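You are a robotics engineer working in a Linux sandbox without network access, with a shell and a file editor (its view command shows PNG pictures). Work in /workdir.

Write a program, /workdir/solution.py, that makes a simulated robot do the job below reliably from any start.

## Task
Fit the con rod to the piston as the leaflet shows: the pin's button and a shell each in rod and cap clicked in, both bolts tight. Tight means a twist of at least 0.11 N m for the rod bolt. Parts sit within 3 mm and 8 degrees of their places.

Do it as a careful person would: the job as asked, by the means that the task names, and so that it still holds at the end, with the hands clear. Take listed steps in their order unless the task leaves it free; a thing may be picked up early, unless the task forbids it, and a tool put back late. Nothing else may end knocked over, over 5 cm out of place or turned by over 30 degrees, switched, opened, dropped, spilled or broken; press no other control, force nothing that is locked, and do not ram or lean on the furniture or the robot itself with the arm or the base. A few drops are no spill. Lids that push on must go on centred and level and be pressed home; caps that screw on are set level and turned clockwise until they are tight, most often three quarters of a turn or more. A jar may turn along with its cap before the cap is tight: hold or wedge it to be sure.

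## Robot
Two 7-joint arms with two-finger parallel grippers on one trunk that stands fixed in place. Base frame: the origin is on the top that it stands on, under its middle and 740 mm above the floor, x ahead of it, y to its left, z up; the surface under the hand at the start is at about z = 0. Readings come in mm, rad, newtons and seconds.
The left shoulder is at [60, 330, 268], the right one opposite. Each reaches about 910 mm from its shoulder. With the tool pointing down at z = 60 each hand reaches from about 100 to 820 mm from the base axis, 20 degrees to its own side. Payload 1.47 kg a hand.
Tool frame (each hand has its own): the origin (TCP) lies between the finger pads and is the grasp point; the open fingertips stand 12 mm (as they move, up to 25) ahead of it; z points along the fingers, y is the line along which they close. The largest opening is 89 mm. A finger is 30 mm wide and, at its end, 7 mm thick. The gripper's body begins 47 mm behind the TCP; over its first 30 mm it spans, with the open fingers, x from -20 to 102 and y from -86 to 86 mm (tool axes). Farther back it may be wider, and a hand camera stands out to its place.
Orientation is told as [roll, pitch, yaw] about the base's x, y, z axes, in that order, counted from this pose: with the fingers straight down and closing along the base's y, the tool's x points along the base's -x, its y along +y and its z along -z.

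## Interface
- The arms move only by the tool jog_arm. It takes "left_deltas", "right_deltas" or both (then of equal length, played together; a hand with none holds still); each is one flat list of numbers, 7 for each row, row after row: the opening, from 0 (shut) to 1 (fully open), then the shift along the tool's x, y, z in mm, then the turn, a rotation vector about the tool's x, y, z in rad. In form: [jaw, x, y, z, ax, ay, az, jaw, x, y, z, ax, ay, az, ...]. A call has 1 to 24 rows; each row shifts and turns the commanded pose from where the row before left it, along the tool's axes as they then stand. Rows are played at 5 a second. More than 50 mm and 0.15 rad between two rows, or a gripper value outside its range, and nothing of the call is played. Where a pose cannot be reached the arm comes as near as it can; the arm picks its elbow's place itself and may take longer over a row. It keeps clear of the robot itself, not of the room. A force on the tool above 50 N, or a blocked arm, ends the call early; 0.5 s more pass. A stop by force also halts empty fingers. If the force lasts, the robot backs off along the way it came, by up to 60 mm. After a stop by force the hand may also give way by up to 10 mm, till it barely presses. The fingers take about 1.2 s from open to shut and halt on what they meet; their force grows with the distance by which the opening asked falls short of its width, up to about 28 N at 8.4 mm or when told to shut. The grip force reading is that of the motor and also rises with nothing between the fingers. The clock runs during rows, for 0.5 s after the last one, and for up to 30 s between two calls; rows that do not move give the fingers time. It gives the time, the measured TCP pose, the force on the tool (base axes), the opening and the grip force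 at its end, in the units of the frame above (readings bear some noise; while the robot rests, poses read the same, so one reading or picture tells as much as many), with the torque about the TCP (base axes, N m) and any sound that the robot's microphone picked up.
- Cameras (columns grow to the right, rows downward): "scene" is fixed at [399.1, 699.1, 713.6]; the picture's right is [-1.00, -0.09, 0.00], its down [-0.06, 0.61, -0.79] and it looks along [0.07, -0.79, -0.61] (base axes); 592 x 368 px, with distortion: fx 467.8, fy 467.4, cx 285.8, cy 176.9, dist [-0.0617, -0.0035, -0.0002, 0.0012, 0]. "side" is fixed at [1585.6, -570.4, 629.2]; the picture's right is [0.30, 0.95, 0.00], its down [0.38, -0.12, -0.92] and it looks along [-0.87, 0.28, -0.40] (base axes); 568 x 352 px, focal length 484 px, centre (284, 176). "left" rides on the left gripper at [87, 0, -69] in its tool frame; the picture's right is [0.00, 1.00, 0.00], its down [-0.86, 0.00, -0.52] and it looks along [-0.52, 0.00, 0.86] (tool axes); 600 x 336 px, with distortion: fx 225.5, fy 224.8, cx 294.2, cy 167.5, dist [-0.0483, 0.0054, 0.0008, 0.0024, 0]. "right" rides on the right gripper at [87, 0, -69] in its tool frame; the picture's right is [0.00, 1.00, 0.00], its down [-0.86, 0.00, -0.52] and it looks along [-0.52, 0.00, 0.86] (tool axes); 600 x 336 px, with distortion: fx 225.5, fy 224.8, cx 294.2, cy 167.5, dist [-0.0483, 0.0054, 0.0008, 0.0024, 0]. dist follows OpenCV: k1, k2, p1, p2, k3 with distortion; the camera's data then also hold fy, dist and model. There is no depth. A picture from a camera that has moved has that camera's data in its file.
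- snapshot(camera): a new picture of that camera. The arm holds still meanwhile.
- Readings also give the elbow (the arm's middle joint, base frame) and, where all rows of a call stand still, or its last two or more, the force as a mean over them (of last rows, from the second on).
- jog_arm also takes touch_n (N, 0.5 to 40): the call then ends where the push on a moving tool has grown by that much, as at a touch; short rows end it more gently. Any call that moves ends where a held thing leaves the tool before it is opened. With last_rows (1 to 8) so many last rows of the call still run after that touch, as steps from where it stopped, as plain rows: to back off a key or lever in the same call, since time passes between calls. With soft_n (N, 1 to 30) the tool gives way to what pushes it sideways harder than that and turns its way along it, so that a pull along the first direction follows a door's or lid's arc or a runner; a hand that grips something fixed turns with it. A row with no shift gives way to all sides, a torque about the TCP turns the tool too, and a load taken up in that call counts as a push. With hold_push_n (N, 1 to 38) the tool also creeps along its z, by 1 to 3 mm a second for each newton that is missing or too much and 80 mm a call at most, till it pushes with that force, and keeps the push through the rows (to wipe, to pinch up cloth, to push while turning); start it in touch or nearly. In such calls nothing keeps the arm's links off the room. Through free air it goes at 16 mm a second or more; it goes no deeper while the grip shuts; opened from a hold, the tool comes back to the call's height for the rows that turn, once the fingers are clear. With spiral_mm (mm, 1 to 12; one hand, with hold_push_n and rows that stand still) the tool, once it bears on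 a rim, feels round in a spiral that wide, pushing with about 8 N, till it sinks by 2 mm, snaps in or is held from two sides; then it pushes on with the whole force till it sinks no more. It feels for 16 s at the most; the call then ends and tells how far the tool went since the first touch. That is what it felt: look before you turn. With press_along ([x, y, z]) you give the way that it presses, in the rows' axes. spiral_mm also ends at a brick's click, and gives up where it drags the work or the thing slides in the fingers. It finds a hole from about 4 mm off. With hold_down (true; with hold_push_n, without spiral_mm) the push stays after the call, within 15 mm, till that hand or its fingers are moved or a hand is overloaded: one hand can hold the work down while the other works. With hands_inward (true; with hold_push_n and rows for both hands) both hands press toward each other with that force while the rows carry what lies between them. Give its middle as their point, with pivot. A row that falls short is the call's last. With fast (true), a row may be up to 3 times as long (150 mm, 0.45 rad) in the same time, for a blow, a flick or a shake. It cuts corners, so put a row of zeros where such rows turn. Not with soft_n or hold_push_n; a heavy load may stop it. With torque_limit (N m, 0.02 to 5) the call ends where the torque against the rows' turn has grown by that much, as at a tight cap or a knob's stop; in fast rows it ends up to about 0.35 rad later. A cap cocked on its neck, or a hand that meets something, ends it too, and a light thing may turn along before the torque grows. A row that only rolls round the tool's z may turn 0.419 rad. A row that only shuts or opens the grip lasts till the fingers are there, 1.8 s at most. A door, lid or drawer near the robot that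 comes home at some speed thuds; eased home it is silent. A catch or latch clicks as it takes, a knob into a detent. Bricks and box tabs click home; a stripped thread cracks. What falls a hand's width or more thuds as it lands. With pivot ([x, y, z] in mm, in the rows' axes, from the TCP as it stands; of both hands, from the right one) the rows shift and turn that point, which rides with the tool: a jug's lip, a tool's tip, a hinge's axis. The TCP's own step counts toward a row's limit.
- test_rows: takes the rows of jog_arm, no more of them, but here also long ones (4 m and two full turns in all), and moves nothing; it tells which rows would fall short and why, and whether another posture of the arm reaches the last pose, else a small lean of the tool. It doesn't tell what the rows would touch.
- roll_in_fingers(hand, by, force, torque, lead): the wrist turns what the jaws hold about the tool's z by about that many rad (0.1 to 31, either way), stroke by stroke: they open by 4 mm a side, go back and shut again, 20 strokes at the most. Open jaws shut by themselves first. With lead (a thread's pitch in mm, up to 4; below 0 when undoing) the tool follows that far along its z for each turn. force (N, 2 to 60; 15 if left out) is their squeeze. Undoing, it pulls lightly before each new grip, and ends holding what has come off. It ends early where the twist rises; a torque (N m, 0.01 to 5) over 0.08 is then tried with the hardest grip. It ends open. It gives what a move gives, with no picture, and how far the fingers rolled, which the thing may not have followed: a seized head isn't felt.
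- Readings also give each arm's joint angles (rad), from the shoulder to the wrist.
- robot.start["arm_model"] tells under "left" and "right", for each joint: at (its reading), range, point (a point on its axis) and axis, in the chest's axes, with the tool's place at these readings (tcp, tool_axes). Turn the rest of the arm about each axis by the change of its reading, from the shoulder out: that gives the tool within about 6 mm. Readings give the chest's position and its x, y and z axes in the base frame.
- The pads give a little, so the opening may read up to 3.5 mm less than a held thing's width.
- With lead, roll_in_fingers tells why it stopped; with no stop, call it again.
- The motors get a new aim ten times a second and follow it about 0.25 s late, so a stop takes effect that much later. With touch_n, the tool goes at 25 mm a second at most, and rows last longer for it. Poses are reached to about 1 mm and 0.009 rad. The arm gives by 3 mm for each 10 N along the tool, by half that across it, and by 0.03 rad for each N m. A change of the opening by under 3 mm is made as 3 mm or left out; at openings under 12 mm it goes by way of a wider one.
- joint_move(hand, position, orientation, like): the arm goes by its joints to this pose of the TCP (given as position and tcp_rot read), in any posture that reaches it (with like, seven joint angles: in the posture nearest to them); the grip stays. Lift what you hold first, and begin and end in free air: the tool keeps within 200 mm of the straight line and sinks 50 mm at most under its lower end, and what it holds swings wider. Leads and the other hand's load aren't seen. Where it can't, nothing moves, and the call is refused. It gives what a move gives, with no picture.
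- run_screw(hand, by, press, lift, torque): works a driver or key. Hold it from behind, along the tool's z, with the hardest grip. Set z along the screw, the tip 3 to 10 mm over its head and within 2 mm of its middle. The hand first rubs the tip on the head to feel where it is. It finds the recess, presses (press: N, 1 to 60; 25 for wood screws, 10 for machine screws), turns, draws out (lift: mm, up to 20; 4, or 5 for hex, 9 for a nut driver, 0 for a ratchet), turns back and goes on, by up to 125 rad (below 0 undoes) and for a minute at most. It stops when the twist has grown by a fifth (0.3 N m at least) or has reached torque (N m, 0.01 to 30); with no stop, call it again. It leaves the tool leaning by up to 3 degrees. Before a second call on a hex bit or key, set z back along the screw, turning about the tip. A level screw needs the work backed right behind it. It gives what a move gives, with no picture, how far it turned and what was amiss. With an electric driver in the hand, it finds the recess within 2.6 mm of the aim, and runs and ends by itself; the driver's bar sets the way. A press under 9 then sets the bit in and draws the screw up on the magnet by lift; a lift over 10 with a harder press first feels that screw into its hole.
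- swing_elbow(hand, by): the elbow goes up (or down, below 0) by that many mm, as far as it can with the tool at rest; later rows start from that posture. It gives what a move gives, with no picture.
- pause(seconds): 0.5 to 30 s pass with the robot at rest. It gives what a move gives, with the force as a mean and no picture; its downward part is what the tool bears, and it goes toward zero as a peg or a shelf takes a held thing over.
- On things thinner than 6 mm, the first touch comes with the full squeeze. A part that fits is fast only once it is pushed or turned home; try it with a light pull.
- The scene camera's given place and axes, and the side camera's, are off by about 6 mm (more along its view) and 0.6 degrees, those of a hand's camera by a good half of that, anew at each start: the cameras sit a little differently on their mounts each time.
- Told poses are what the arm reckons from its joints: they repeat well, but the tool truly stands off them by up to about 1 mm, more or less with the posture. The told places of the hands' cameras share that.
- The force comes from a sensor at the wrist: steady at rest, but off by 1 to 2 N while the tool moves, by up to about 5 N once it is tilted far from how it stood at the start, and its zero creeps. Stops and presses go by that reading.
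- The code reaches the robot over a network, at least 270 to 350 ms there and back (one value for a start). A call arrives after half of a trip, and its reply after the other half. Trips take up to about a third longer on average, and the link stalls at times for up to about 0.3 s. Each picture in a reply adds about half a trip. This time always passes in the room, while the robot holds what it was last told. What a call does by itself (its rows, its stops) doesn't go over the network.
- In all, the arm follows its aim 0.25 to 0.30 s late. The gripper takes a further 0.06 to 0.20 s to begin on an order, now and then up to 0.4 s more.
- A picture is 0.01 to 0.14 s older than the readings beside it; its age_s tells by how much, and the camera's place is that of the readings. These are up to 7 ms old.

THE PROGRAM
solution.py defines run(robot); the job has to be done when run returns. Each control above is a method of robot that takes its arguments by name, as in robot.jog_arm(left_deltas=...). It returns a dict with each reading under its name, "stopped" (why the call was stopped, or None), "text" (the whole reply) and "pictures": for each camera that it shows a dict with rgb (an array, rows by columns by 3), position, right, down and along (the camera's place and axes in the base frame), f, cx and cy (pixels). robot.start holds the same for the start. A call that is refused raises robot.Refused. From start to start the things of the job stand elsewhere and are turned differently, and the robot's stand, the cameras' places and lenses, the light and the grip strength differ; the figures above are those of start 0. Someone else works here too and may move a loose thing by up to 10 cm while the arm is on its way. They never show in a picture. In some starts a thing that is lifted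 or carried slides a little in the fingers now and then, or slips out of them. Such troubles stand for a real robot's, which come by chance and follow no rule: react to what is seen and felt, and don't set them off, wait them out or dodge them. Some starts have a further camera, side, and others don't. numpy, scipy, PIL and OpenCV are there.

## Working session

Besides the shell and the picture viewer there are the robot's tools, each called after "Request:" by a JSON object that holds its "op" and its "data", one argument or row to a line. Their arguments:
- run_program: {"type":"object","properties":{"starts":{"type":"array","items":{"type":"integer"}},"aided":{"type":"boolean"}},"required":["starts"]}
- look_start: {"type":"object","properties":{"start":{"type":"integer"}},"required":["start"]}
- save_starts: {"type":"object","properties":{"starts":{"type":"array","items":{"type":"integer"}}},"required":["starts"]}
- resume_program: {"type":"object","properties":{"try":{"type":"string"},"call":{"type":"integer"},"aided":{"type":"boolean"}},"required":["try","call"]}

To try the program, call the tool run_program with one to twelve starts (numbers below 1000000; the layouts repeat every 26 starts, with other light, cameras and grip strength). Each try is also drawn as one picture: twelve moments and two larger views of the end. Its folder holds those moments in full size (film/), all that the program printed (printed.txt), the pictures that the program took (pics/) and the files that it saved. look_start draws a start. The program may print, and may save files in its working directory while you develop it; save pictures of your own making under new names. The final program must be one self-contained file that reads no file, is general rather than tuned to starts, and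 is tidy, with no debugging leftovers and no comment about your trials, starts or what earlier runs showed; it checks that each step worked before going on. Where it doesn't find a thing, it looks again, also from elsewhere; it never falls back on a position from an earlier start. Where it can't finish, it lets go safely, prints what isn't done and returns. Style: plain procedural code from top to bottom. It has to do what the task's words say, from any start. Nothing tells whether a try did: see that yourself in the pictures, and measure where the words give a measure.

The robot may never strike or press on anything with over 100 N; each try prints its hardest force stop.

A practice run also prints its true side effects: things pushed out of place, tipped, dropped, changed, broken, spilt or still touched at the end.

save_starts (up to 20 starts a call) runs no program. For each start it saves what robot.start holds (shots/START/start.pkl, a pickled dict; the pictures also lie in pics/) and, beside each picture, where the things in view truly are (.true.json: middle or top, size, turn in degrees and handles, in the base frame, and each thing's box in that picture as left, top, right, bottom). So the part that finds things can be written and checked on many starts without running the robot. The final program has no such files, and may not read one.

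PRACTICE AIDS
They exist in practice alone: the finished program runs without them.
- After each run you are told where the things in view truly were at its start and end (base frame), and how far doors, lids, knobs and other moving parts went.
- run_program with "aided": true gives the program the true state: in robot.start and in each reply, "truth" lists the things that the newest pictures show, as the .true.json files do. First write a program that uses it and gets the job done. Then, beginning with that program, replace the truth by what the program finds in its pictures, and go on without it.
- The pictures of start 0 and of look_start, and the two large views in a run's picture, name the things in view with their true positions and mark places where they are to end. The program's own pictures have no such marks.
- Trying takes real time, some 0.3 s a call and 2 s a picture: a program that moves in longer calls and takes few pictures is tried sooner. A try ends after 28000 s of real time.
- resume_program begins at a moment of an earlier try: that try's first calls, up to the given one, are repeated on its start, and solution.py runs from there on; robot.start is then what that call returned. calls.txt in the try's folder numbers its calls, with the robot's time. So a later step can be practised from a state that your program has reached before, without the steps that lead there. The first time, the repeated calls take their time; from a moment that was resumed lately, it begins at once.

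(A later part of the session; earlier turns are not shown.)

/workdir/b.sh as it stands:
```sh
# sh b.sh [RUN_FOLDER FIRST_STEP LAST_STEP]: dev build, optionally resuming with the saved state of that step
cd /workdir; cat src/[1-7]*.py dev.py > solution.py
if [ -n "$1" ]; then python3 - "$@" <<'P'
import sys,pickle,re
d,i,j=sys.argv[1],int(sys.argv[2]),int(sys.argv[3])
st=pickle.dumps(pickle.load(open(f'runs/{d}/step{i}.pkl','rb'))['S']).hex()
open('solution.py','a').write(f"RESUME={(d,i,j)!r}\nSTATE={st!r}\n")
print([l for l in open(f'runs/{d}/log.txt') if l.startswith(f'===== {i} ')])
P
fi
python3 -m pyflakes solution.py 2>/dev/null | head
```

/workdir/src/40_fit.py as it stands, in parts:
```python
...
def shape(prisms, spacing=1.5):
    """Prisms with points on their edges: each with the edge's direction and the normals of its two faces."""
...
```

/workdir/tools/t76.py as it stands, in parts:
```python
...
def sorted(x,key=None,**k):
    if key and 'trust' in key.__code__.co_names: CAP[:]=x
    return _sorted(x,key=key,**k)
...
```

Request:
{"op": "run_program", "data": {
  "starts": [312,313,314,315,316,317,318,319,320,321,322,323]
}}

```text
start 312: the program ran to its end; ended at 3547 s after 1744 calls; force stops 0; side effects: pr cap on the floor; pr lower on the floor; picture: runs/059_start312/film.png
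truly, at the start (base frame, mm): con rod middle [558.0, -296.0, 12.0], turned 38.0 degrees; gudgeon pin middle [312.0, 0.0, 26.0], turned 135.0 degrees; rod cap middle [756.0, -351.0, 17.0], turned 142.0 degrees; ring dowel middle [98.0, 160.0, 8.0], turned 62.0 degrees; pin button middle [392.0, -16.0, 10.0], turned -61.0 degrees; copper bearing shell middle [462.0, -362.0, 13.0], turned 91.0 degrees; bright bearing shell middle [493.0, -473.0, 13.0], turned 122.0 degrees; rod bolt middle [286.0, -64.0, 6.0], turned -26.0 degrees; rod bolt middle [485.0, -121.0, 6.0], turned 53.0 degrees; leaflet middle [357.0, -551.0, 133.0], turned 137.0 degrees; slipper piston middle [382.0, -184.0, 45.0], turned 135.0 degrees
truly, at the end (base frame, mm): con rod middle [382.0, -184.0, 115.0], turned -44.0 degrees; gudgeon pin middle [382.0, -184.0, 53.0], turned 136.0 degrees; rod cap middle [1031.0, -346.0, -723.0], turned -157.0 degrees; ring dowel middle [358.0, -161.0, 196.0], turned -111.0 degrees; ring dowel middle [407.0, -208.0, 196.0], turned 19.0 degrees; pin button middle [404.0, -161.0, 54.0], turned -43.0 degrees; copper bearing shell middle [382.0, -184.0, 181.0], turned 137.0 degrees; bright bearing shell middle [1031.0, -346.0, -719.0], turned 22.0 degrees; rod bolt middle [286.0, -64.0, 6.0], turned -26.0 degrees; rod bolt middle [485.0, -121.0, 6.0], turned 53.0 degrees; leaflet middle [357.0, -551.0, 133.0], turned 137.0 degrees
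the rod in the piston: the rod has left the fingers; trying again
the rod in the piston: the rod has left the fingers; trying again
the pin: the pin lay where no hand could take it; trying again
the cap on the rod: the lined cap has left the fingers; trying again
the cap on the rod: the lined cap is not where it was; trying again
the cap on the rod: the lined cap is not where it was; trying again
the cap on the rod: the lined cap lay where no hand could take it; trying again
the cap on the rod: the lined cap is not where it was; trying again
the cap on the rod: the lined cap lay where no hand could take it; trying again
the cap on the rod: the lined cap lay where no hand could take it; trying again
a view is left out: the right arm found no way
the cap on the rod: the lined cap lay where no hand could take it; trying again
the cap on the rod: the lined cap is not where it was; trying again
the cap on the rod: the lined cap lay where no hand could take it; trying again
the cap on the rod: the lined cap lay where no hand could take it; trying again
the cap on the rod: the right arm found no way; trying again
the cap on the rod: the lined cap is not where it was; trying again
the cap on the rod: the lined cap lay where no hand could take it; trying again
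the cap on the rod: the lined cap lay where no hand could take it; trying again
the cap on the rod: the lined cap lay where no hand could take it; trying again
the cap on the rod: the lined cap lay where no hand could take it; trying again
the cap on the rod: the right arm found no way; trying again
the cap on the rod: the lined cap lay where no hand could take it; trying again
a view is left out: the right arm found no way
the cap on the rod: the lined cap lay where no hand could take it; trying again
Stopped: it failed too often. Not done: the cap on the rod, the first bolt, the second bolt, tightening the first bolt, tightening the second bolt

start 313: the program ran to its end; ended at 1182 s after 489 calls; force stops 0; side effects: none; picture: runs/059_start313/film.png
truly, at the start (base frame, mm): con rod middle [628.0, -359.0, 12.0], turned 35.0 degrees; gudgeon pin middle [382.0, -71.0, 26.0], turned 135.0 degrees; rod cap middle [497.0, -486.0, 17.0], turned -173.0 degrees; ring dowel middle [520.0, -72.0, 8.0], turned 145.0 degrees; ring dowel middle [331.0, -118.0, 8.0], turned -25.0 degrees; pin button middle [428.0, -384.0, 10.0], turned 86.0 degrees; copper bearing shell middle [695.0, -688.0, 13.0], turned -157.0 degrees; bright bearing shell middle [641.0, -179.0, 13.0], turned -3.0 degrees; rod bolt middle [408.0, 50.0, 6.0], turned 0.0 degrees; rod bolt middle [512.0, -163.0, 6.0], turned 74.0 degrees; leaflet middle [347.0, -629.0, 133.0], turned 129.0 degrees; slipper piston middle [453.0, -255.0, 45.0], turned 135.0 degrees
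truly, at the end (base frame, mm): con rod middle [452.0, -254.0, 115.0], turned 134.0 degrees; gudgeon pin middle [452.0, -255.0, 53.0], turned 135.0 degrees; rod cap middle [452.0, -254.0, 211.0], turned 134.0 degrees; ring dowel middle [476.0, -279.0, 196.0], turned 136.0 degrees; ring dowel middle [428.0, -230.0, 196.0], turned -8.0 degrees; pin button middle [475.0, -232.0, 54.0], turned -45.0 degrees; copper bearing shell middle [452.0, -254.0, 181.0], turned -46.0 degrees; bright bearing shell middle [452.0, -254.0, 207.0], turned -46.0 degrees; rod bolt middle [428.0, -230.0, 211.0], turned 65.0 degrees; rod bolt middle [476.0, -279.0, 211.0], turned -115.0 degrees; leaflet middle [347.0, -629.0, 133.0], turned 129.0 degrees
The rod is fitted to the piston.

start 314: the program ran to its end; ended at 1211 s after 482 calls; force stops 0; side effects: none; picture: runs/059_start314/film.png
truly, at the start (base frame, mm): con rod middle [656.0, -299.0, 12.0], turned 14.0 degrees; gudgeon pin middle [382.0, -71.0, 26.0], turned 135.0 degrees; rod cap middle [542.0, -145.0, 17.0], turned -54.0 degrees; ring dowel middle [404.0, -347.0, 8.0], turned 95.0 degrees; ring dowel middle [465.0, -59.0, 8.0], turned 72.0 degrees; pin button middle [253.0, -29.0, 10.0], turned -64.0 degrees; copper bearing shell middle [546.0, -640.0, 13.0], turned -64.0 degrees; bright bearing shell middle [641.0, -452.0, 13.0], turned 162.0 degrees; rod bolt middle [341.0, -321.0, 6.0], turned -111.0 degrees; rod bolt middle [457.0, 22.0, 6.0], turned 105.0 degrees; leaflet middle [331.0, -650.0, 133.0], turned 127.0 degrees; slipper piston middle [453.0, -255.0, 45.0], turned 135.0 degrees
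truly, at the end (base frame, mm): con rod middle [452.0, -254.0, 115.0], turned 134.0 degrees; gudgeon pin middle [452.0, -255.0, 53.0], turned 135.0 degrees; rod cap middle [452.0, -254.0, 211.0], turned -45.0 degrees; pin button middle [475.0, -232.0, 54.0], turned 135.0 degrees; copper bearing shell middle [452.0, -254.0, 181.0], turned -45.0 degrees; bright bearing shell middle [452.0, -254.0, 207.0], turned 135.0 degrees; rod bolt middle [476.0, -279.0, 211.0], turned 131.0 degrees; rod bolt middle [428.0, -230.0, 211.0], turned 43.0 degrees; leaflet middle [331.0, -650.0, 133.0], turned 127.0 degrees
The rod is fitted to the piston.

start 315: the program ran to its end; ended at 1274 s after 521 calls; force stops 0; side effects: none; picture: runs/059_start315/film.png
truly, at the start (base frame, mm): con rod middle [664.0, -318.0, 12.0], turned 19.0 degrees; gudgeon pin middle [382.0, -71.0, 26.0], turned 135.0 degrees; rod cap middle [592.0, -595.0, 17.0], turned -9.0 degrees; ring dowel middle [222.0, -289.0, 8.0], turned 118.0 degrees; ring dowel middle [175.0, 82.0, 8.0], turned -13.0 degrees; pin button middle [348.0, -138.0, 10.0], turned -27.0 degrees; copper bearing shell middle [456.0, -435.0, 13.0], turned -21.0 degrees; bright bearing shell middle [692.0, -664.0, 13.0], turned -67.0 degrees; rod bolt middle [349.0, -7.0, 6.0], turned -13.0 degrees; rod bolt middle [344.0, -297.0, 7.0], turned 59.0 degrees; slipper piston middle [453.0, -255.0, 45.0], turned 135.0 degrees; leaflet middle [410.0, -677.0, 133.0], turned 125.0 degrees
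truly, at the end (base frame, mm): con rod middle [453.0, -255.0, 115.0], turned 134.0 degrees; gudgeon pin middle [453.0, -254.0, 53.0], turned 135.0 degrees; rod cap middle [453.0, -255.0, 211.0], turned 134.0 degrees; ring dowel middle [476.0, -279.0, 196.0], turned -107.0 degrees; ring dowel middle [429.0, -230.0, 196.0], turned -60.0 degrees; pin button middle [475.0, -232.0, 54.0], turned 135.0 degrees; copper bearing shell middle [453.0, -255.0, 181.0], turned -45.0 degrees; bright bearing shell middle [453.0, -255.0, 207.0], turned 134.0 degrees; rod bolt middle [429.0, -230.0, 211.0], turned 124.0 degrees; rod bolt middle [476.0, -279.0, 211.0], turned 117.0 degrees; leaflet middle [410.0, -677.0, 133.0], turned 125.0 degrees
The rod is fitted to the piston.

start 316: the program ran to its end; ended at 1362 s after 563 calls; force stops 0; side effects: none; picture: runs/059_start316/film.png
truly, at the start (base frame, mm): con rod middle [627.0, -265.0, 12.0], turned 58.0 degrees; gudgeon pin middle [312.0, 0.0, 26.0], turned 135.0 degrees; rod cap middle [466.0, -349.0, 17.0], turned -53.0 degrees; ring dowel middle [282.0, -204.0, 8.0], turned -140.0 degrees; ring dowel middle [268.0, 85.0, 8.0], turned -30.0 degrees; pin button middle [167.0, 96.0, 10.0], turned 153.0 degrees; copper bearing shell middle [787.0, -306.0, 13.0], turned 143.0 degrees; bright bearing shell middle [534.0, -111.0, 13.0], turned -131.0 degrees; rod bolt middle [79.0, 185.0, 6.0], turned -131.0 degrees; rod bolt middle [228.0, -169.0, 6.0], turned -42.0 degrees; slipper piston middle [382.0, -184.0, 45.0], turned 135.0 degrees; leaflet middle [349.0, -596.0, 133.0], turned 154.0 degrees
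truly, at the end (base frame, mm): con rod middle [382.0, -184.0, 115.0], turned -45.0 degrees; gudgeon pin middle [382.0, -184.0, 53.0], turned 135.0 degrees; rod cap middle [382.0, -184.0, 211.0], turned -45.0 degrees; pin button middle [405.0, -161.0, 54.0], turned -45.0 degrees; copper bearing shell middle [382.0, -184.0, 181.0], turned 135.0 degrees; bright bearing shell middle [382.0, -184.0, 207.0], turned 134.0 degrees; rod bolt middle [358.0, -160.0, 211.0], turned 64.0 degrees; rod bolt middle [406.0, -208.0, 211.0], turned 126.0 degrees; parts carton middle [-226.0, -170.0, 35.0], turned 132.0 degrees
the first dowel: the fingers did not get hold of the dowel; trying again
The rod is fitted to the piston.

start 317: the program ran to its end; ended at 904 s after 459 calls; force stops 0; side effects: none; picture: runs/059_start317/film.png
truly, at the start (base frame, mm): con rod middle [642.0, -225.0, 12.0], turned 45.0 degrees; gudgeon pin middle [312.0, 0.0, 26.0], turned 135.0 degrees; rod cap middle [345.0, -321.0, 17.0], turned 172.0 degrees; ring dowel middle [370.0, -31.0, 8.0], turned 153.0 degrees; ring dowel middle [203.0, 47.0, 8.0], turned 76.0 degrees; pin button middle [272.0, -98.0, 10.0], turned 55.0 degrees; copper bearing shell middle [391.0, -408.0, 13.0], turned 142.0 degrees; bright bearing shell middle [514.0, -89.0, 13.0], turned 100.0 degrees; rod bolt middle [205.0, 130.0, 6.0], turned 89.0 degrees; rod bolt middle [201.0, -157.0, 6.0], turned -97.0 degrees; leaflet middle [398.0, -631.0, 133.0], turned 129.0 degrees; slipper piston middle [382.0, -184.0, 45.0], turned 135.0 degrees
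truly, at the end (base frame, mm): con rod middle [382.0, -184.0, 115.0], turned -45.0 degrees; gudgeon pin middle [381.0, -184.0, 53.0], turned 135.0 degrees; rod cap middle [347.0, -321.0, 17.0], turned 173.0 degrees; ring dowel middle [358.0, -160.0, 196.0], turned 137.0 degrees; ring dowel middle [406.0, -208.0, 196.0], turned 150.0 degrees; pin button middle [405.0, -162.0, 54.0], turned 135.0 degrees; copper bearing shell middle [382.0, -184.0, 181.0], turned 135.0 degrees; bright bearing shell middle [348.0, -321.0, 22.0], turned -7.0 degrees; rod bolt middle [205.0, 130.0, 6.0], turned 89.0 degrees; rod bolt middle [201.0, -157.0, 6.0], turned -97.0 degrees; leaflet middle [398.0, -631.0, 133.0], turned 129.0 degrees
the rod in the piston: the rod has left the fingers; trying again
the rod in the piston: the right hand did not arrive (None); trying again
the rod in the piston: the right hand did not arrive (None); trying again
the rod in the piston: the right hand did not arrive (None); trying again
the rod in the piston: the rod has left the fingers; trying again
the first dowel: the dowel has left the fingers; trying again
a view is left out: the right arm was stopped on its way
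the shell in the cap: the bright shell has left the fingers; trying again
Stopped: the bright shell did not click in. Not done: the shell in the cap, the cap on the rod, the first bolt, the second bolt, tightening the first bolt, tightening the second bolt

start 318: the program ran to its end; ended at 1167 s after 589 calls; force stops 2, the hardest at 50 N; side effects: none; picture: runs/059_start318/film.png
truly, at the start (base frame, mm): con rod middle [644.0, -412.0, 12.0], turned 56.0 degrees; gudgeon pin middle [382.0, -71.0, 26.0], turned 135.0 degrees; rod cap middle [507.0, -602.0, 17.0], turned -39.0 degrees; ring dowel middle [310.0, -107.0, 8.0], turned 98.0 degrees; ring dowel middle [497.0, -136.0, 8.0], turned 121.0 degrees; pin button middle [376.0, -394.0, 10.0], turned 162.0 degrees; copper bearing shell middle [599.0, -558.0, 13.0], turned 94.0 degrees; bright bearing shell middle [637.0, -204.0, 13.0], turned -39.0 degrees; rod bolt middle [562.0, -160.0, 6.0], turned -3.0 degrees; rod bolt middle [278.0, -72.0, 6.0], turned 141.0 degrees; leaflet middle [314.0, -641.0, 133.0], turned 136.0 degrees; slipper piston middle [453.0, -255.0, 45.0], turned 135.0 degrees
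truly, at the end (base frame, mm): con rod middle [453.0, -255.0, 115.0], turned 135.0 degrees; gudgeon pin middle [452.0, -255.0, 53.0], turned 135.0 degrees; rod cap middle [523.0, -611.0, 17.0], turned -38.0 degrees; ring dowel middle [429.0, -231.0, 196.0], turned 82.0 degrees; ring dowel middle [477.0, -279.0, 196.0], turned 136.0 degrees; pin button middle [475.0, -232.0, 54.0], turned -45.0 degrees; copper bearing shell middle [453.0, -255.0, 181.0], turned 136.0 degrees; bright bearing shell middle [521.0, -610.0, 22.0], turned 142.0 degrees; rod bolt middle [562.0, -160.0, 6.0], turned -3.0 degrees; rod bolt middle [278.0, -72.0, 6.0], turned 141.0 degrees; leaflet middle [314.0, -641.0, 133.0], turned 136.0 degrees
the rod in the piston: the rod has left the fingers; trying again
the rod in the piston: the rod lay where no hand could take it; trying again
the rod in the piston: the rod lies otherwise than it seemed; trying again
the rod in the piston: the rod has left the fingers; trying again
the pin's button: the button has left the fingers; trying again
the pin's button: the button lies otherwise than it seemed; trying again
the shell in the rod: the fingers did not get hold of the copper shell; trying again
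the shell in the cap: the bright shell has left the fingers; trying again
Stopped: the bright shell did not click in. Not done: the shell in the cap, the cap on the rod, the first bolt, the second bolt, tightening the first bolt, tightening the second bolt

start 319: the program ran to its end; ended at 1269 s after 662 calls; force stops 0; side effects: pr cap on the floor; pr lower on the floor; picture: runs/059_start319/film.png
truly, at the start (base frame, mm): con rod middle [726.0, -318.0, 12.0], turned 41.0 degrees; gudgeon pin middle [382.0, -71.0, 26.0], turned 135.0 degrees; rod cap middle [550.0, -409.0, 17.0], turned 70.0 degrees; ring dowel middle [262.0, -200.0, 8.0], turned 0.0 degrees; ring dowel middle [448.0, -29.0, 8.0], turned -77.0 degrees; pin button middle [349.0, -311.0, 10.0], turned 3.0 degrees; copper bearing shell middle [772.0, -511.0, 13.0], turned -52.0 degrees; bright bearing shell middle [363.0, -436.0, 13.0], turned 3.0 degrees; rod bolt middle [270.0, 103.0, 6.0], turned 36.0 degrees; rod bolt middle [188.0, 8.0, 6.0], turned -122.0 degrees; slipper piston middle [453.0, -255.0, 45.0], turned 135.0 degrees; leaflet middle [363.0, -703.0, 133.0], turned 127.0 degrees
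truly, at the end (base frame, mm): con rod middle [453.0, -255.0, 115.0], turned 135.0 degrees; gudgeon pin middle [452.0, -255.0, 53.0], turned 135.0 degrees; rod cap middle [713.0, 92.0, -728.0], turned 121.0 degrees; ring dowel middle [477.0, -279.0, 196.0], turned 69.0 degrees; ring dowel middle [429.0, -231.0, 196.0], turned -95.0 degrees; pin button middle [475.0, -232.0, 54.0], turned -45.0 degrees; copper bearing shell middle [453.0, -255.0, 181.0], turned -44.0 degrees; bright bearing shell middle [709.0, 90.0, -728.0], turned 121.0 degrees; rod bolt middle [270.0, 103.0, 6.0], turned 36.0 degrees; rod bolt middle [188.0, 8.0, 6.0], turned -122.0 degrees; leaflet middle [363.0, -703.0, 133.0], turned 127.0 degrees
the rod in the piston: the rod has left the fingers; trying again
the cap on the rod: the lined cap has left the fingers; trying again
Stopped: the lined cap is nowhere to be seen. Not done: the cap on the rod, the first bolt, the second bolt, tightening the first bolt, tightening the second bolt

start 320: the program ran to its end; ended at 1781 s after 721 calls; force stops 0; side effects: none; picture: runs/059_start320/film.png
truly, at the start (base frame, mm): con rod middle [625.0, -278.0, 12.0], turned 75.0 degrees; gudgeon pin middle [312.0, 0.0, 26.0], turned 135.0 degrees; rod cap middle [533.0, -128.0, 17.0], turned -148.0 degrees; ring dowel middle [220.0, 27.0, 8.0], turned 87.0 degrees; ring dowel middle [214.0, -203.0, 8.0], turned 64.0 degrees; pin button middle [367.0, -37.0, 10.0], turned 159.0 degrees; copper bearing shell middle [544.0, -530.0, 13.0], turned 41.0 degrees; bright bearing shell middle [559.0, -379.0, 13.0], turned 9.0 degrees; rod bolt middle [462.0, -30.0, 6.0], turned -54.0 degrees; rod bolt middle [28.0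, -102.0, 7.0], turned -4.0 degrees; leaflet middle [357.0, -619.0, 133.0], turned 132.0 degrees; slipper piston middle [382.0, -184.0, 45.0], turned 135.0 degrees
truly, at the end (base frame, mm): con rod middle [381.0, -183.0, 115.0], turned -46.0 degrees; gudgeon pin middle [382.0, -184.0, 53.0], turned 135.0 degrees; rod cap middle [381.0, -183.0, 211.0], turned -46.0 degrees; ring dowel middle [405.0, -208.0, 196.0], turned 43.0 degrees; ring dowel middle [358.0, -159.0, 196.0], turned 51.0 degrees; pin button middle [405.0, -161.0, 54.0], turned -45.0 degrees; copper bearing shell middle [381.0, -183.0, 181.0], turned 135.0 degrees; bright bearing shell middle [381.0, -183.0, 207.0], turned 134.0 degrees; rod bolt middle [358.0, -159.0, 211.0], turned 95.0 degrees; rod bolt middle [405.0, -208.0, 211.0], turned -143.0 degrees; leaflet middle [357.0, -619.0, 133.0], turned 132.0 degrees
the shell in the rod: the copper shell has left the fingers; trying again
the shell in the rod: the copper shell has left the fingers; trying again
the shell in the rod: the copper shell lay where no hand could take it; trying again
the shell in the rod: the copper shell lay where no hand could take it; trying again
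the cap on the rod: the left arm found no way; trying again
the cap on the rod: the left arm found no way; trying again
the first bolt: the bolt has left the fingers; trying again
the second bolt: the bolt lay where no hand could take it; trying again
The rod is fitted to the piston.

start 321: the program ran to its end; ended at 1183 s after 482 calls; force stops 0; side effects: none; picture: runs/059_start321/film.png
truly, at the start (base frame, mm): con rod middle [672.0, -319.0, 12.0], turned 29.0 degrees; gudgeon pin middle [382.0, -71.0, 26.0], turned 135.0 degrees; rod cap middle [383.0, -429.0, 17.0], turned 104.0 degrees; ring dowel middle [363.0, -163.0, 8.0], turned 103.0 degrees; ring dowel middle [295.0, -55.0, 8.0], turned 149.0 degrees; pin button middle [172.0, -125.0, 10.0], turned -10.0 degrees; copper bearing shell middle [754.0, -432.0, 13.0], turned -180.0 degrees; bright bearing shell middle [516.0, -388.0, 13.0], turned 73.0 degrees; rod bolt middle [451.0, -35.0, 6.0], turned 43.0 degrees; rod bolt middle [320.0, -302.0, 6.0], turned -124.0 degrees; leaflet middle [352.0, -691.0, 133.0], turned 136.0 degrees; slipper piston middle [453.0, -255.0, 45.0], turned 135.0 degrees
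truly, at the end (base frame, mm): con rod middle [452.0, -254.0, 115.0], turned 134.0 degrees; gudgeon pin middle [452.0, -255.0, 54.0], turned 135.0 degrees; rod cap middle [452.0, -254.0, 211.0], turned -46.0 degrees; ring dowel middle [476.0, -279.0, 196.0], turned 117.0 degrees; ring dowel middle [429.0, -230.0, 196.0], turned 101.0 degrees; pin button middle [475.0, -232.0, 54.0], turned 135.0 degrees; copper bearing shell middle [452.0, -254.0, 181.0], turned -45.0 degrees; bright bearing shell middle [452.0, -254.0, 207.0], turned -46.0 degrees; rod bolt middle [429.0, -230.0, 211.0], turned 125.0 degrees; rod bolt middle [476.0, -279.0, 211.0], turned -118.0 degrees; leaflet middle [352.0, -691.0, 133.0], turned 136.0 degrees
The rod is fitted to the piston.

start 322: the program ran to its end; ended at 1631 s after 695 calls; force stops 0; side effects: none; picture: runs/059_start322/film.png
truly, at the start (base frame, mm): con rod middle [588.0, -272.0, 12.0], turned 69.0 degrees; gudgeon pin middle [312.0, 0.0, 26.0], turned 135.0 degrees; rod cap middle [442.0, -406.0, 17.0], turned -119.0 degrees; ring dowel middle [108.0, 139.0, 8.0], turned 130.0 degrees; ring dowel middle [181.0, -323.0, 8.0], turned 47.0 degrees; pin button middle [427.0, 33.0, 10.0], turned 113.0 degrees; copper bearing shell middle [301.0, -297.0, 13.0], turned -151.0 degrees; bright bearing shell middle [515.0, -458.0, 13.0], turned -71.0 degrees; rod bolt middle [228.0, 89.0, 6.0], turned 86.0 degrees; rod bolt middle [455.0, -102.0, 6.0], turned 19.0 degrees; slipper piston middle [382.0, -184.0, 45.0], turned 135.0 degrees; leaflet middle [283.0, -608.0, 133.0], turned 142.0 degrees
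truly, at the end (base frame, mm): con rod middle [382.0, -184.0, 115.0], turned -45.0 degrees; gudgeon pin middle [382.0, -184.0, 53.0], turned 135.0 degrees; rod cap middle [382.0, -184.0, 211.0], turned -45.0 degrees; pin button middle [405.0, -161.0, 54.0], turned 135.0 degrees; copper bearing shell middle [382.0, -184.0, 181.0], turned -45.0 degrees; bright bearing shell middle [382.0, -184.0, 207.0], turned 136.0 degrees; rod bolt middle [406.0, -208.0, 211.0], turned 127.0 degrees; rod bolt middle [358.0, -160.0, 211.0], turned 127.0 degrees; leaflet middle [283.0, -608.0, 133.0], turned 142.0 degrees
the rod in the piston: the rod has left the fingers; trying again
the second dowel: the dowel has left the fingers; trying again
the shell in the cap: the bright shell lay where no hand could take it; trying again
the cap on the rod: the lined cap is not in its seat; trying again
The rod is fitted to the piston.

start 323: the program ran to its end; ended at 1510 s after 642 calls; force stops 0; side effects: none; picture: runs/059_start323/film.png
truly, at the start (base frame, mm): con rod middle [163.0, -22.0, 12.0], turned 177.0 degrees; gudgeon pin middle [130.0, -429.0, 26.0], turned -90.0 degrees; rod cap middle [316.0, -219.0, 17.0], turned 109.0 degrees; ring dowel middle [27.0, -530.0, 8.0], turned -118.0 degrees; ring dowel middle [191.0, -606.0, 8.0], turned -100.0 degrees; pin button middle [286.0, -645.0, 10.0], turned 150.0 degrees; copper bearing shell middle [297.0, 17.0, 13.0], turned 23.0 degrees; bright bearing shell middle [219.0, 105.0, 13.0], turned -79.0 degrees; rod bolt middle [321.0, -406.0, 6.0], turned 91.0 degrees; rod bolt middle [410.0, -397.0, 6.0], turned 71.0 degrees; leaflet middle [532.0, -86.0, 133.0], turned -110.0 degrees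; slipper piston middle [210.0, -250.0, 45.0], turned -90.0 degrees
truly, at the end (base frame, mm): con rod middle [210.0, -250.0, 115.0], turned -91.0 degrees; gudgeon pin middle [210.0, -250.0, 53.0], turned 90.0 degrees; rod cap middle [210.0, -249.0, 211.0], turned -91.0 degrees; ring dowel middle [209.0, -283.0, 196.0], turned -53.0 degrees; ring dowel middle [210.0, -215.0, 196.0], turned -44.0 degrees; pin button middle [177.0, -250.0, 54.0], turned 90.0 degrees; copper bearing shell middle [210.0, -250.0, 181.0], turned -91.0 degrees; bright bearing shell middle [210.0, -249.0, 207.0], turned -90.0 degrees; rod bolt middle [209.0, -283.0, 211.0], turned -42.0 degrees; rod bolt middle [210.0, -216.0, 211.0], turned 0.0 degrees
The rod is fitted to the piston.
```

```bash
cd /workdir; ls runs/059_start317; wc -l runs/059_start317/calls.txt; tail -75 runs/059_start317/calls.txt | cut -c1-170
```

```text
calls.txt
film
film.png
pics
printed.txt
solution.py
459 runs/059_start317/calls.txt
385 771.0 s snapshot
386 772.6 s jog_arm
387 776.1 s jog_arm
388 778.0 s jog_arm
389 780.3 s jog_arm
390 780.6 s snapshot
391 782.2 s jog_arm
392 782.6 s snapshot
393 784.2 s jog_arm
394 786.1 s joint_move
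395 787.6 s joint_move
396 789.4 s joint_move
397 791.1 s joint_move
398 793.0 s joint_move
399 794.7 s joint_move
400 796.2 s joint_move
401 797.7 s joint_move
402 799.1 s joint_move
403 800.7 s joint_move
404 803.4 s joint_move
405 803.8 s snapshot
406 811.1 s jog_arm
407 811.4 s snapshot
408 812.9 s jog_arm
409 814.0 s jog_arm
410 815.1 s jog_arm
411 818.6 s jog_arm
412 820.3 s jog_arm
413 822.2 s jog_arm
414 824.1 s jog_arm
415 825.8 s joint_move
416 826.2 s snapshot
417 829.6 s jog_arm
418 830.7 s jog_arm
419 832.4 s jog_arm
420 835.4 s jog_arm
421 837.8 s jog_arm
422 839.1 s jog_arm
423 840.3 s joint_move
424 840.7 s snapshot
425 844.1 s jog_arm
426 845.2 s jog_arm
427 846.2 s jog_arm
428 847.5 s jog_arm
429 850.2 s jog_arm
430 852.5 s jog_arm
431 853.8 s jog_arm
432 855.2 s joint_move
433 855.5 s snapshot
434 859.0 s jog_arm
435 860.0 s jog_arm
436 861.1 s jog_arm
437 862.6 s jog_arm
438 865.8 s jog_arm
439 868.2 s jog_arm
440 869.6 s jog_arm
441 871.0 s joint_move
442 871.3 s snapshot
443 874.7 s jog_arm
444 876.0 s jog_arm
445 879.0 s jog_arm
446 881.3 s jog_arm
447 882.7 s jog_arm
448 883.8 s joint_move
449 884.2 s snapshot
450 887.6 s jog_arm
451 888.7 s jog_arm
452 889.8 s jog_arm
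453 891.1 s jog_arm
454 894.0 s jog_arm
455 896.3 s jog_arm
456 898.2 s joint_move
457 900.0 s joint_move
458 901.8 s joint_move
459 903.7 s joint_move
```

View /workdir/runs/059_start317/film.png

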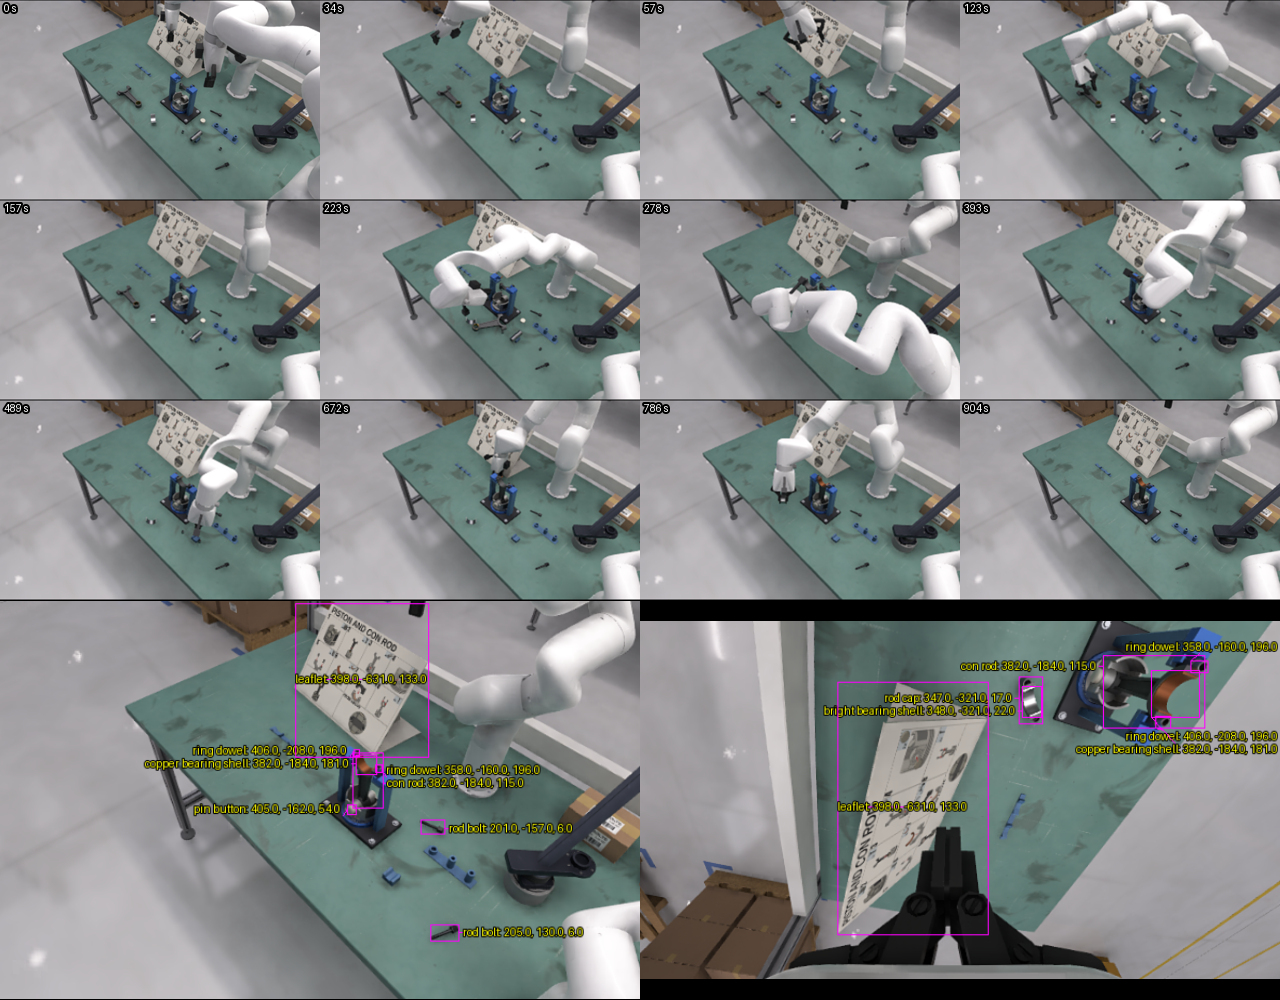

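```bash
cd /workdir && ls runs/059_start317/pics | grep png | tail -16 | tr '\n' ' '; echo; ls runs/059_start318/pics | grep png | tail -18 | tr '\n' ' '; cat > tools/strip.py <<'E'
import sys,cv2,numpy as np,glob
run,last,x0,x1,y0,y1,k=sys.argv[1],sys.argv[2],*map(int,sys.argv[3:7]),float(sys.argv[7])
fs=sorted(glob.glob(f'runs/{run}/pics/*.png'),key=lambda f:int(f.split('/')[-1].split('_')[0]))
a,b=(map(int,last.split(':')) if ':' in last else (None,None))
fs=[f for f in fs if a<=int(f.split('/')[-1].split('_')[0])<=b] if a is not None else fs[-int(last):]
ims=[]
for f in fs:
    im=cv2.resize((255*(cv2.imread(f)[y0:y1,x0:x1]/255)**.75).astype(np.uint8),None,fx=k,fy=k,interpolation=cv2.INTER_CUBIC)
    cv2.putText(im,f.split('/')[-1][:-4],(3,14),0,.5,(0,255,255),1); ims.append(im)
n=max(1,1500//ims[0].shape[1]); ims+=[ims[0]*0]*(-len(ims)%n)
cv2.imwrite(sys.argv[8] if len(sys.argv)>8 else 'v/t.png',np.vstack([np.hstack(ims[i:i+n]) for i in range(0,len(ims),n)]))
E
python3 tools/strip.py 059_start317 10 200 400 100 300 1.5; python3 tools/strip.py 059_start318 10 200 400 100 300 1.5 v/t2.png
```

```text
396_right.png 407_right.png 409_right.png 414_right.png 423_right.png 431_right.png 433_right.png 438_right.png 440_right.png 454_right.png 456_right.png 465_right.png 474_right.png 483_right.png 492_right.png 500_right.png 
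507_right.png 509_right.png 515_right.png 534_left.png 536_left.png 541_left.png 549_left.png 551_left.png 568_right.png 570_right.png 577_right.png 579_right.png 588_right.png 599_right.png 609_right.png 618_right.png 628_right.png 637_right.png 
```

View /workdir/v/t.png

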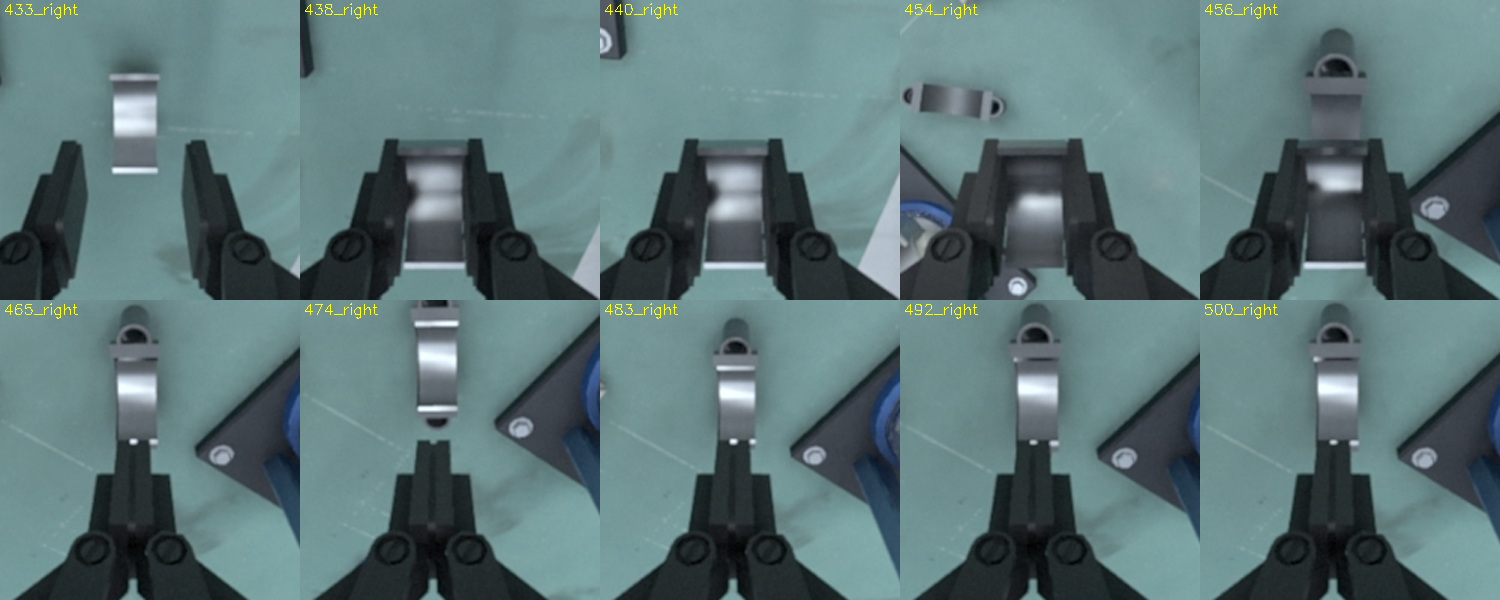

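View /workdir/v/t2.png

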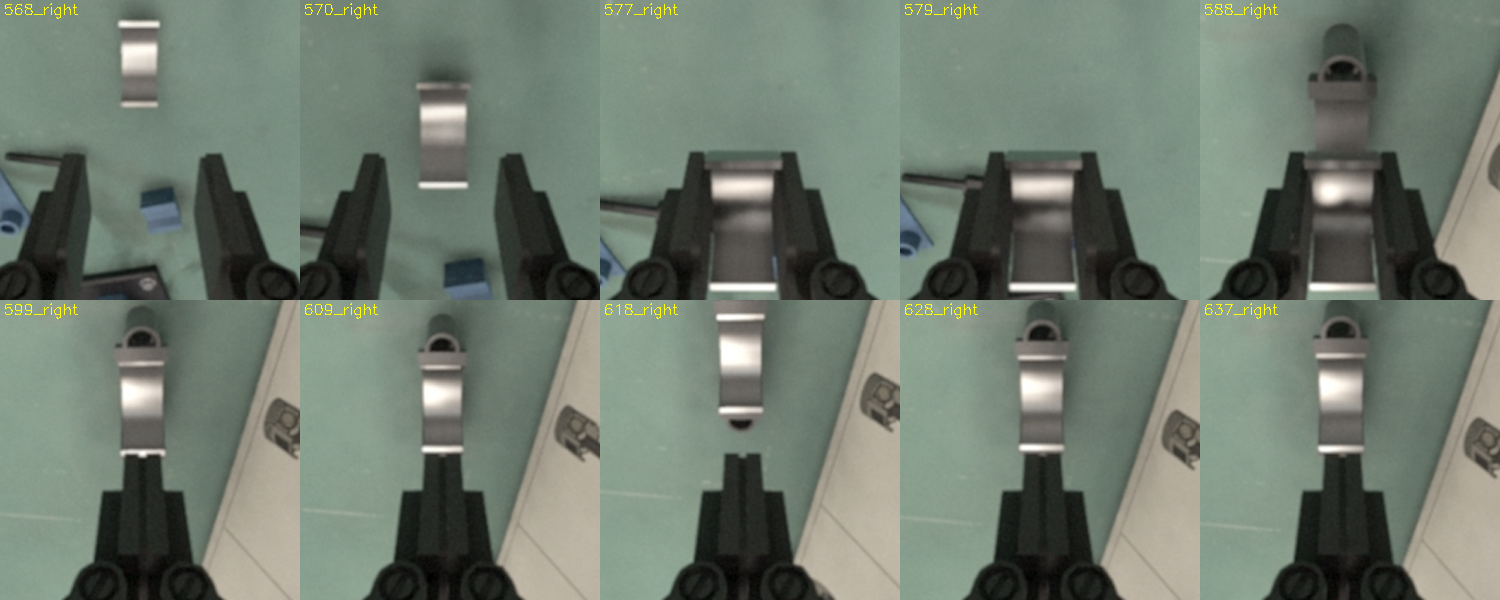

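```bash
cd /workdir && sh b.sh; cat tools/res.py | head -40
```

```text
# res.py RUN: troubles and last step of each try
import glob,sys,re
for f in sorted(glob.glob(f'/workdir/runs/{sys.argv[1]}*/log.txt')):
    L=open(f).read().split('\n'); o=[]
    for l in L:
        if 'leant' in l or 'thud' in l or 'TEST DROP' in l: o.append('@'+l.split()[0]+' '+(re.search(r'(the \w+ \w+ leant[^\]]*|thud|TEST DROP)',l) or [l[-60:]])[0])
    print(f.split('/')[-2],L[-2],o)
```

Request:
{"op": "run_program", "data": {
  "starts": [312,317,318,319],
  "aided": true
}}

```text
start 312: the program ran to its end; ended at 1373 s after 585 calls; force stops 0; side effects: none; picture: runs/060_start312/film.png
truly, at the start (base frame, mm): con rod middle [558.0, -296.0, 12.0], turned 38.0 degrees; gudgeon pin middle [312.0, 0.0, 26.0], turned 135.0 degrees; rod cap middle [756.0, -351.0, 17.0], turned 142.0 degrees; ring dowel middle [98.0, 160.0, 8.0], turned 62.0 degrees; pin button middle [392.0, -16.0, 10.0], turned -61.0 degrees; copper bearing shell middle [462.0, -362.0, 13.0], turned 91.0 degrees; bright bearing shell middle [493.0, -473.0, 13.0], turned 122.0 degrees; rod bolt middle [286.0, -64.0, 6.0], turned -26.0 degrees; rod bolt middle [485.0, -121.0, 6.0], turned 53.0 degrees; leaflet middle [357.0, -551.0, 133.0], turned 137.0 degrees; slipper piston middle [382.0, -184.0, 45.0], turned 135.0 degrees
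truly, at the end (base frame, mm): con rod middle [382.0, -183.0, 115.0], turned -45.0 degrees; gudgeon pin middle [382.0, -184.0, 54.0], turned 135.0 degrees; rod cap middle [382.0, -183.0, 211.0], turned -45.0 degrees; ring dowel middle [406.0, -207.0, 196.0], turned -100.0 degrees; pin button middle [405.0, -161.0, 54.0], turned -45.0 degrees; copper bearing shell middle [382.0, -183.0, 181.0], turned 135.0 degrees; bright bearing shell middle [382.0, -183.0, 207.0], turned 135.0 degrees; rod bolt middle [358.0, -159.0, 211.0], turned 134.0 degrees; rod bolt middle [406.0, -207.0, 211.0], turned -58.0 degrees; leaflet middle [357.0, -551.0, 133.0], turned 137.0 degrees
the cap on the rod: the lined cap has left the fingers; trying again
the first bolt: the bolt has left the fingers; trying again
The rod is fitted to the piston.

start 317: the program ran to its end; ended at 1336 s after 552 calls; force stops 0; side effects: none; picture: runs/060_start317/film.png
truly, at the start (base frame, mm): con rod middle [642.0, -225.0, 12.0], turned 45.0 degrees; gudgeon pin middle [312.0, 0.0, 26.0], turned 135.0 degrees; rod cap middle [345.0, -321.0, 17.0], turned 172.0 degrees; ring dowel middle [370.0, -31.0, 8.0], turned 153.0 degrees; ring dowel middle [203.0, 47.0, 8.0], turned 76.0 degrees; pin button middle [272.0, -98.0, 10.0], turned 55.0 degrees; copper bearing shell middle [391.0, -408.0, 13.0], turned 142.0 degrees; bright bearing shell middle [514.0, -89.0, 13.0], turned 100.0 degrees; rod bolt middle [205.0, 130.0, 6.0], turned 89.0 degrees; rod bolt middle [201.0, -157.0, 6.0], turned -97.0 degrees; leaflet middle [398.0, -631.0, 133.0], turned 129.0 degrees; slipper piston middle [382.0, -184.0, 45.0], turned 135.0 degrees
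truly, at the end (base frame, mm): con rod middle [381.0, -184.0, 115.0], turned -46.0 degrees; gudgeon pin middle [382.0, -184.0, 53.0], turned 134.0 degrees; rod cap middle [381.0, -184.0, 211.0], turned 134.0 degrees; ring dowel middle [358.0, -159.0, 196.0], turned 109.0 degrees; ring dowel middle [405.0, -208.0, 196.0], turned 29.0 degrees; pin button middle [405.0, -161.0, 54.0], turned 135.0 degrees; copper bearing shell middle [381.0, -184.0, 181.0], turned 134.0 degrees; bright bearing shell middle [381.0, -184.0, 207.0], turned -46.0 degrees; rod bolt middle [405.0, -208.0, 211.0], turned 123.0 degrees; rod bolt middle [358.0, -159.0, 211.0], turned 103.0 degrees; leaflet middle [398.0, -631.0, 133.0], turned 129.0 degrees
the pin's button: the button has left the fingers; trying again
the pin's button: the button lies otherwise than it seemed; trying again
The rod is fitted to the piston.

start 318: the program ran to its end; ended at 1346 s after 546 calls; force stops 0; side effects: none; picture: runs/060_start318/film.png
truly, at the start (base frame, mm): con rod middle [644.0, -412.0, 12.0], turned 56.0 degrees; gudgeon pin middle [382.0, -71.0, 26.0], turned 135.0 degrees; rod cap middle [507.0, -602.0, 17.0], turned -39.0 degrees; ring dowel middle [310.0, -107.0, 8.0], turned 98.0 degrees; ring dowel middle [497.0, -136.0, 8.0], turned 121.0 degrees; pin button middle [376.0, -394.0, 10.0], turned 162.0 degrees; copper bearing shell middle [599.0, -558.0, 13.0], turned 94.0 degrees; bright bearing shell middle [637.0, -204.0, 13.0], turned -39.0 degrees; rod bolt middle [562.0, -160.0, 6.0], turned -3.0 degrees; rod bolt middle [278.0, -72.0, 6.0], turned 141.0 degrees; leaflet middle [314.0, -641.0, 133.0], turned 136.0 degrees; slipper piston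 middle [453.0, -255.0, 45.0], turned 135.0 degrees
truly, at the end (base frame, mm): con rod middle [452.0, -254.0, 115.0], turned 134.0 degrees; gudgeon pin middle [453.0, -254.0, 53.0], turned 135.0 degrees; rod cap middle [452.0, -254.0, 211.0], turned 134.0 degrees; pin button middle [475.0, -231.0, 54.0], turned 135.0 degrees; copper bearing shell middle [452.0, -254.0, 181.0], turned 135.0 degrees; bright bearing shell middle [452.0, -254.0, 207.0], turned 134.0 degrees; rod bolt middle [476.0, -279.0, 211.0], turned 65.0 degrees; rod bolt middle [428.0, -230.0, 211.0], turned 70.0 degrees; leaflet middle [314.0, -641.0, 133.0], turned 136.0 degrees
the pin's button: the button has left the fingers; trying again
the pin's button: the button lies otherwise than it seemed; trying again
the pin's button: the button lies otherwise than it seemed; trying again
the pin's button: the button lies otherwise than it seemed; trying again
the first dowel: the dowel is not where it was; trying again
the cap on the rod: the lined cap has left the fingers; trying again
The rod is fitted to the piston.

start 319: the program ran to its end; ended at 1299 s after 524 calls; force stops 0; side effects: none; picture: runs/060_start319/film.png
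truly, at the start (base frame, mm): con rod middle [726.0, -318.0, 12.0], turned 41.0 degrees; gudgeon pin middle [382.0, -71.0, 26.0], turned 135.0 degrees; rod cap middle [550.0, -409.0, 17.0], turned 70.0 degrees; ring dowel middle [262.0, -200.0, 8.0], turned 0.0 degrees; ring dowel middle [448.0, -29.0, 8.0], turned -77.0 degrees; pin button middle [349.0, -311.0, 10.0], turned 3.0 degrees; copper bearing shell middle [772.0, -511.0, 13.0], turned -52.0 degrees; bright bearing shell middle [363.0, -436.0, 13.0], turned 3.0 degrees; rod bolt middle [270.0, 103.0, 6.0], turned 36.0 degrees; rod bolt middle [188.0, 8.0, 6.0], turned -122.0 degrees; slipper piston middle [453.0, -255.0, 45.0], turned 135.0 degrees; leaflet middle [363.0, -703.0, 133.0], turned 127.0 degrees
truly, at the end (base frame, mm): con rod middle [452.0, -254.0, 115.0], turned 134.0 degrees; gudgeon pin middle [452.0, -254.0, 53.0], turned 135.0 degrees; rod cap middle [452.0, -254.0, 211.0], turned -46.0 degrees; ring dowel middle [476.0, -279.0, 196.0], turned 60.0 degrees; ring dowel middle [429.0, -230.0, 196.0], turned -82.0 degrees; pin button middle [475.0, -232.0, 54.0], turned -45.0 degrees; copper bearing shell middle [452.0, -254.0, 181.0], turned -46.0 degrees; bright bearing shell middle [452.0, -254.0, 207.0], turned -46.0 degrees; rod bolt middle [476.0, -279.0, 211.0], turned 103.0 degrees; rod bolt middle [428.0, -230.0, 211.0], turned 125.0 degrees; leaflet middle [363.0, -703.0, 133.0], turned 127.0 degrees
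the rod in the piston: the rod has left the fingers; trying again
The rod is fitted to the piston.
```

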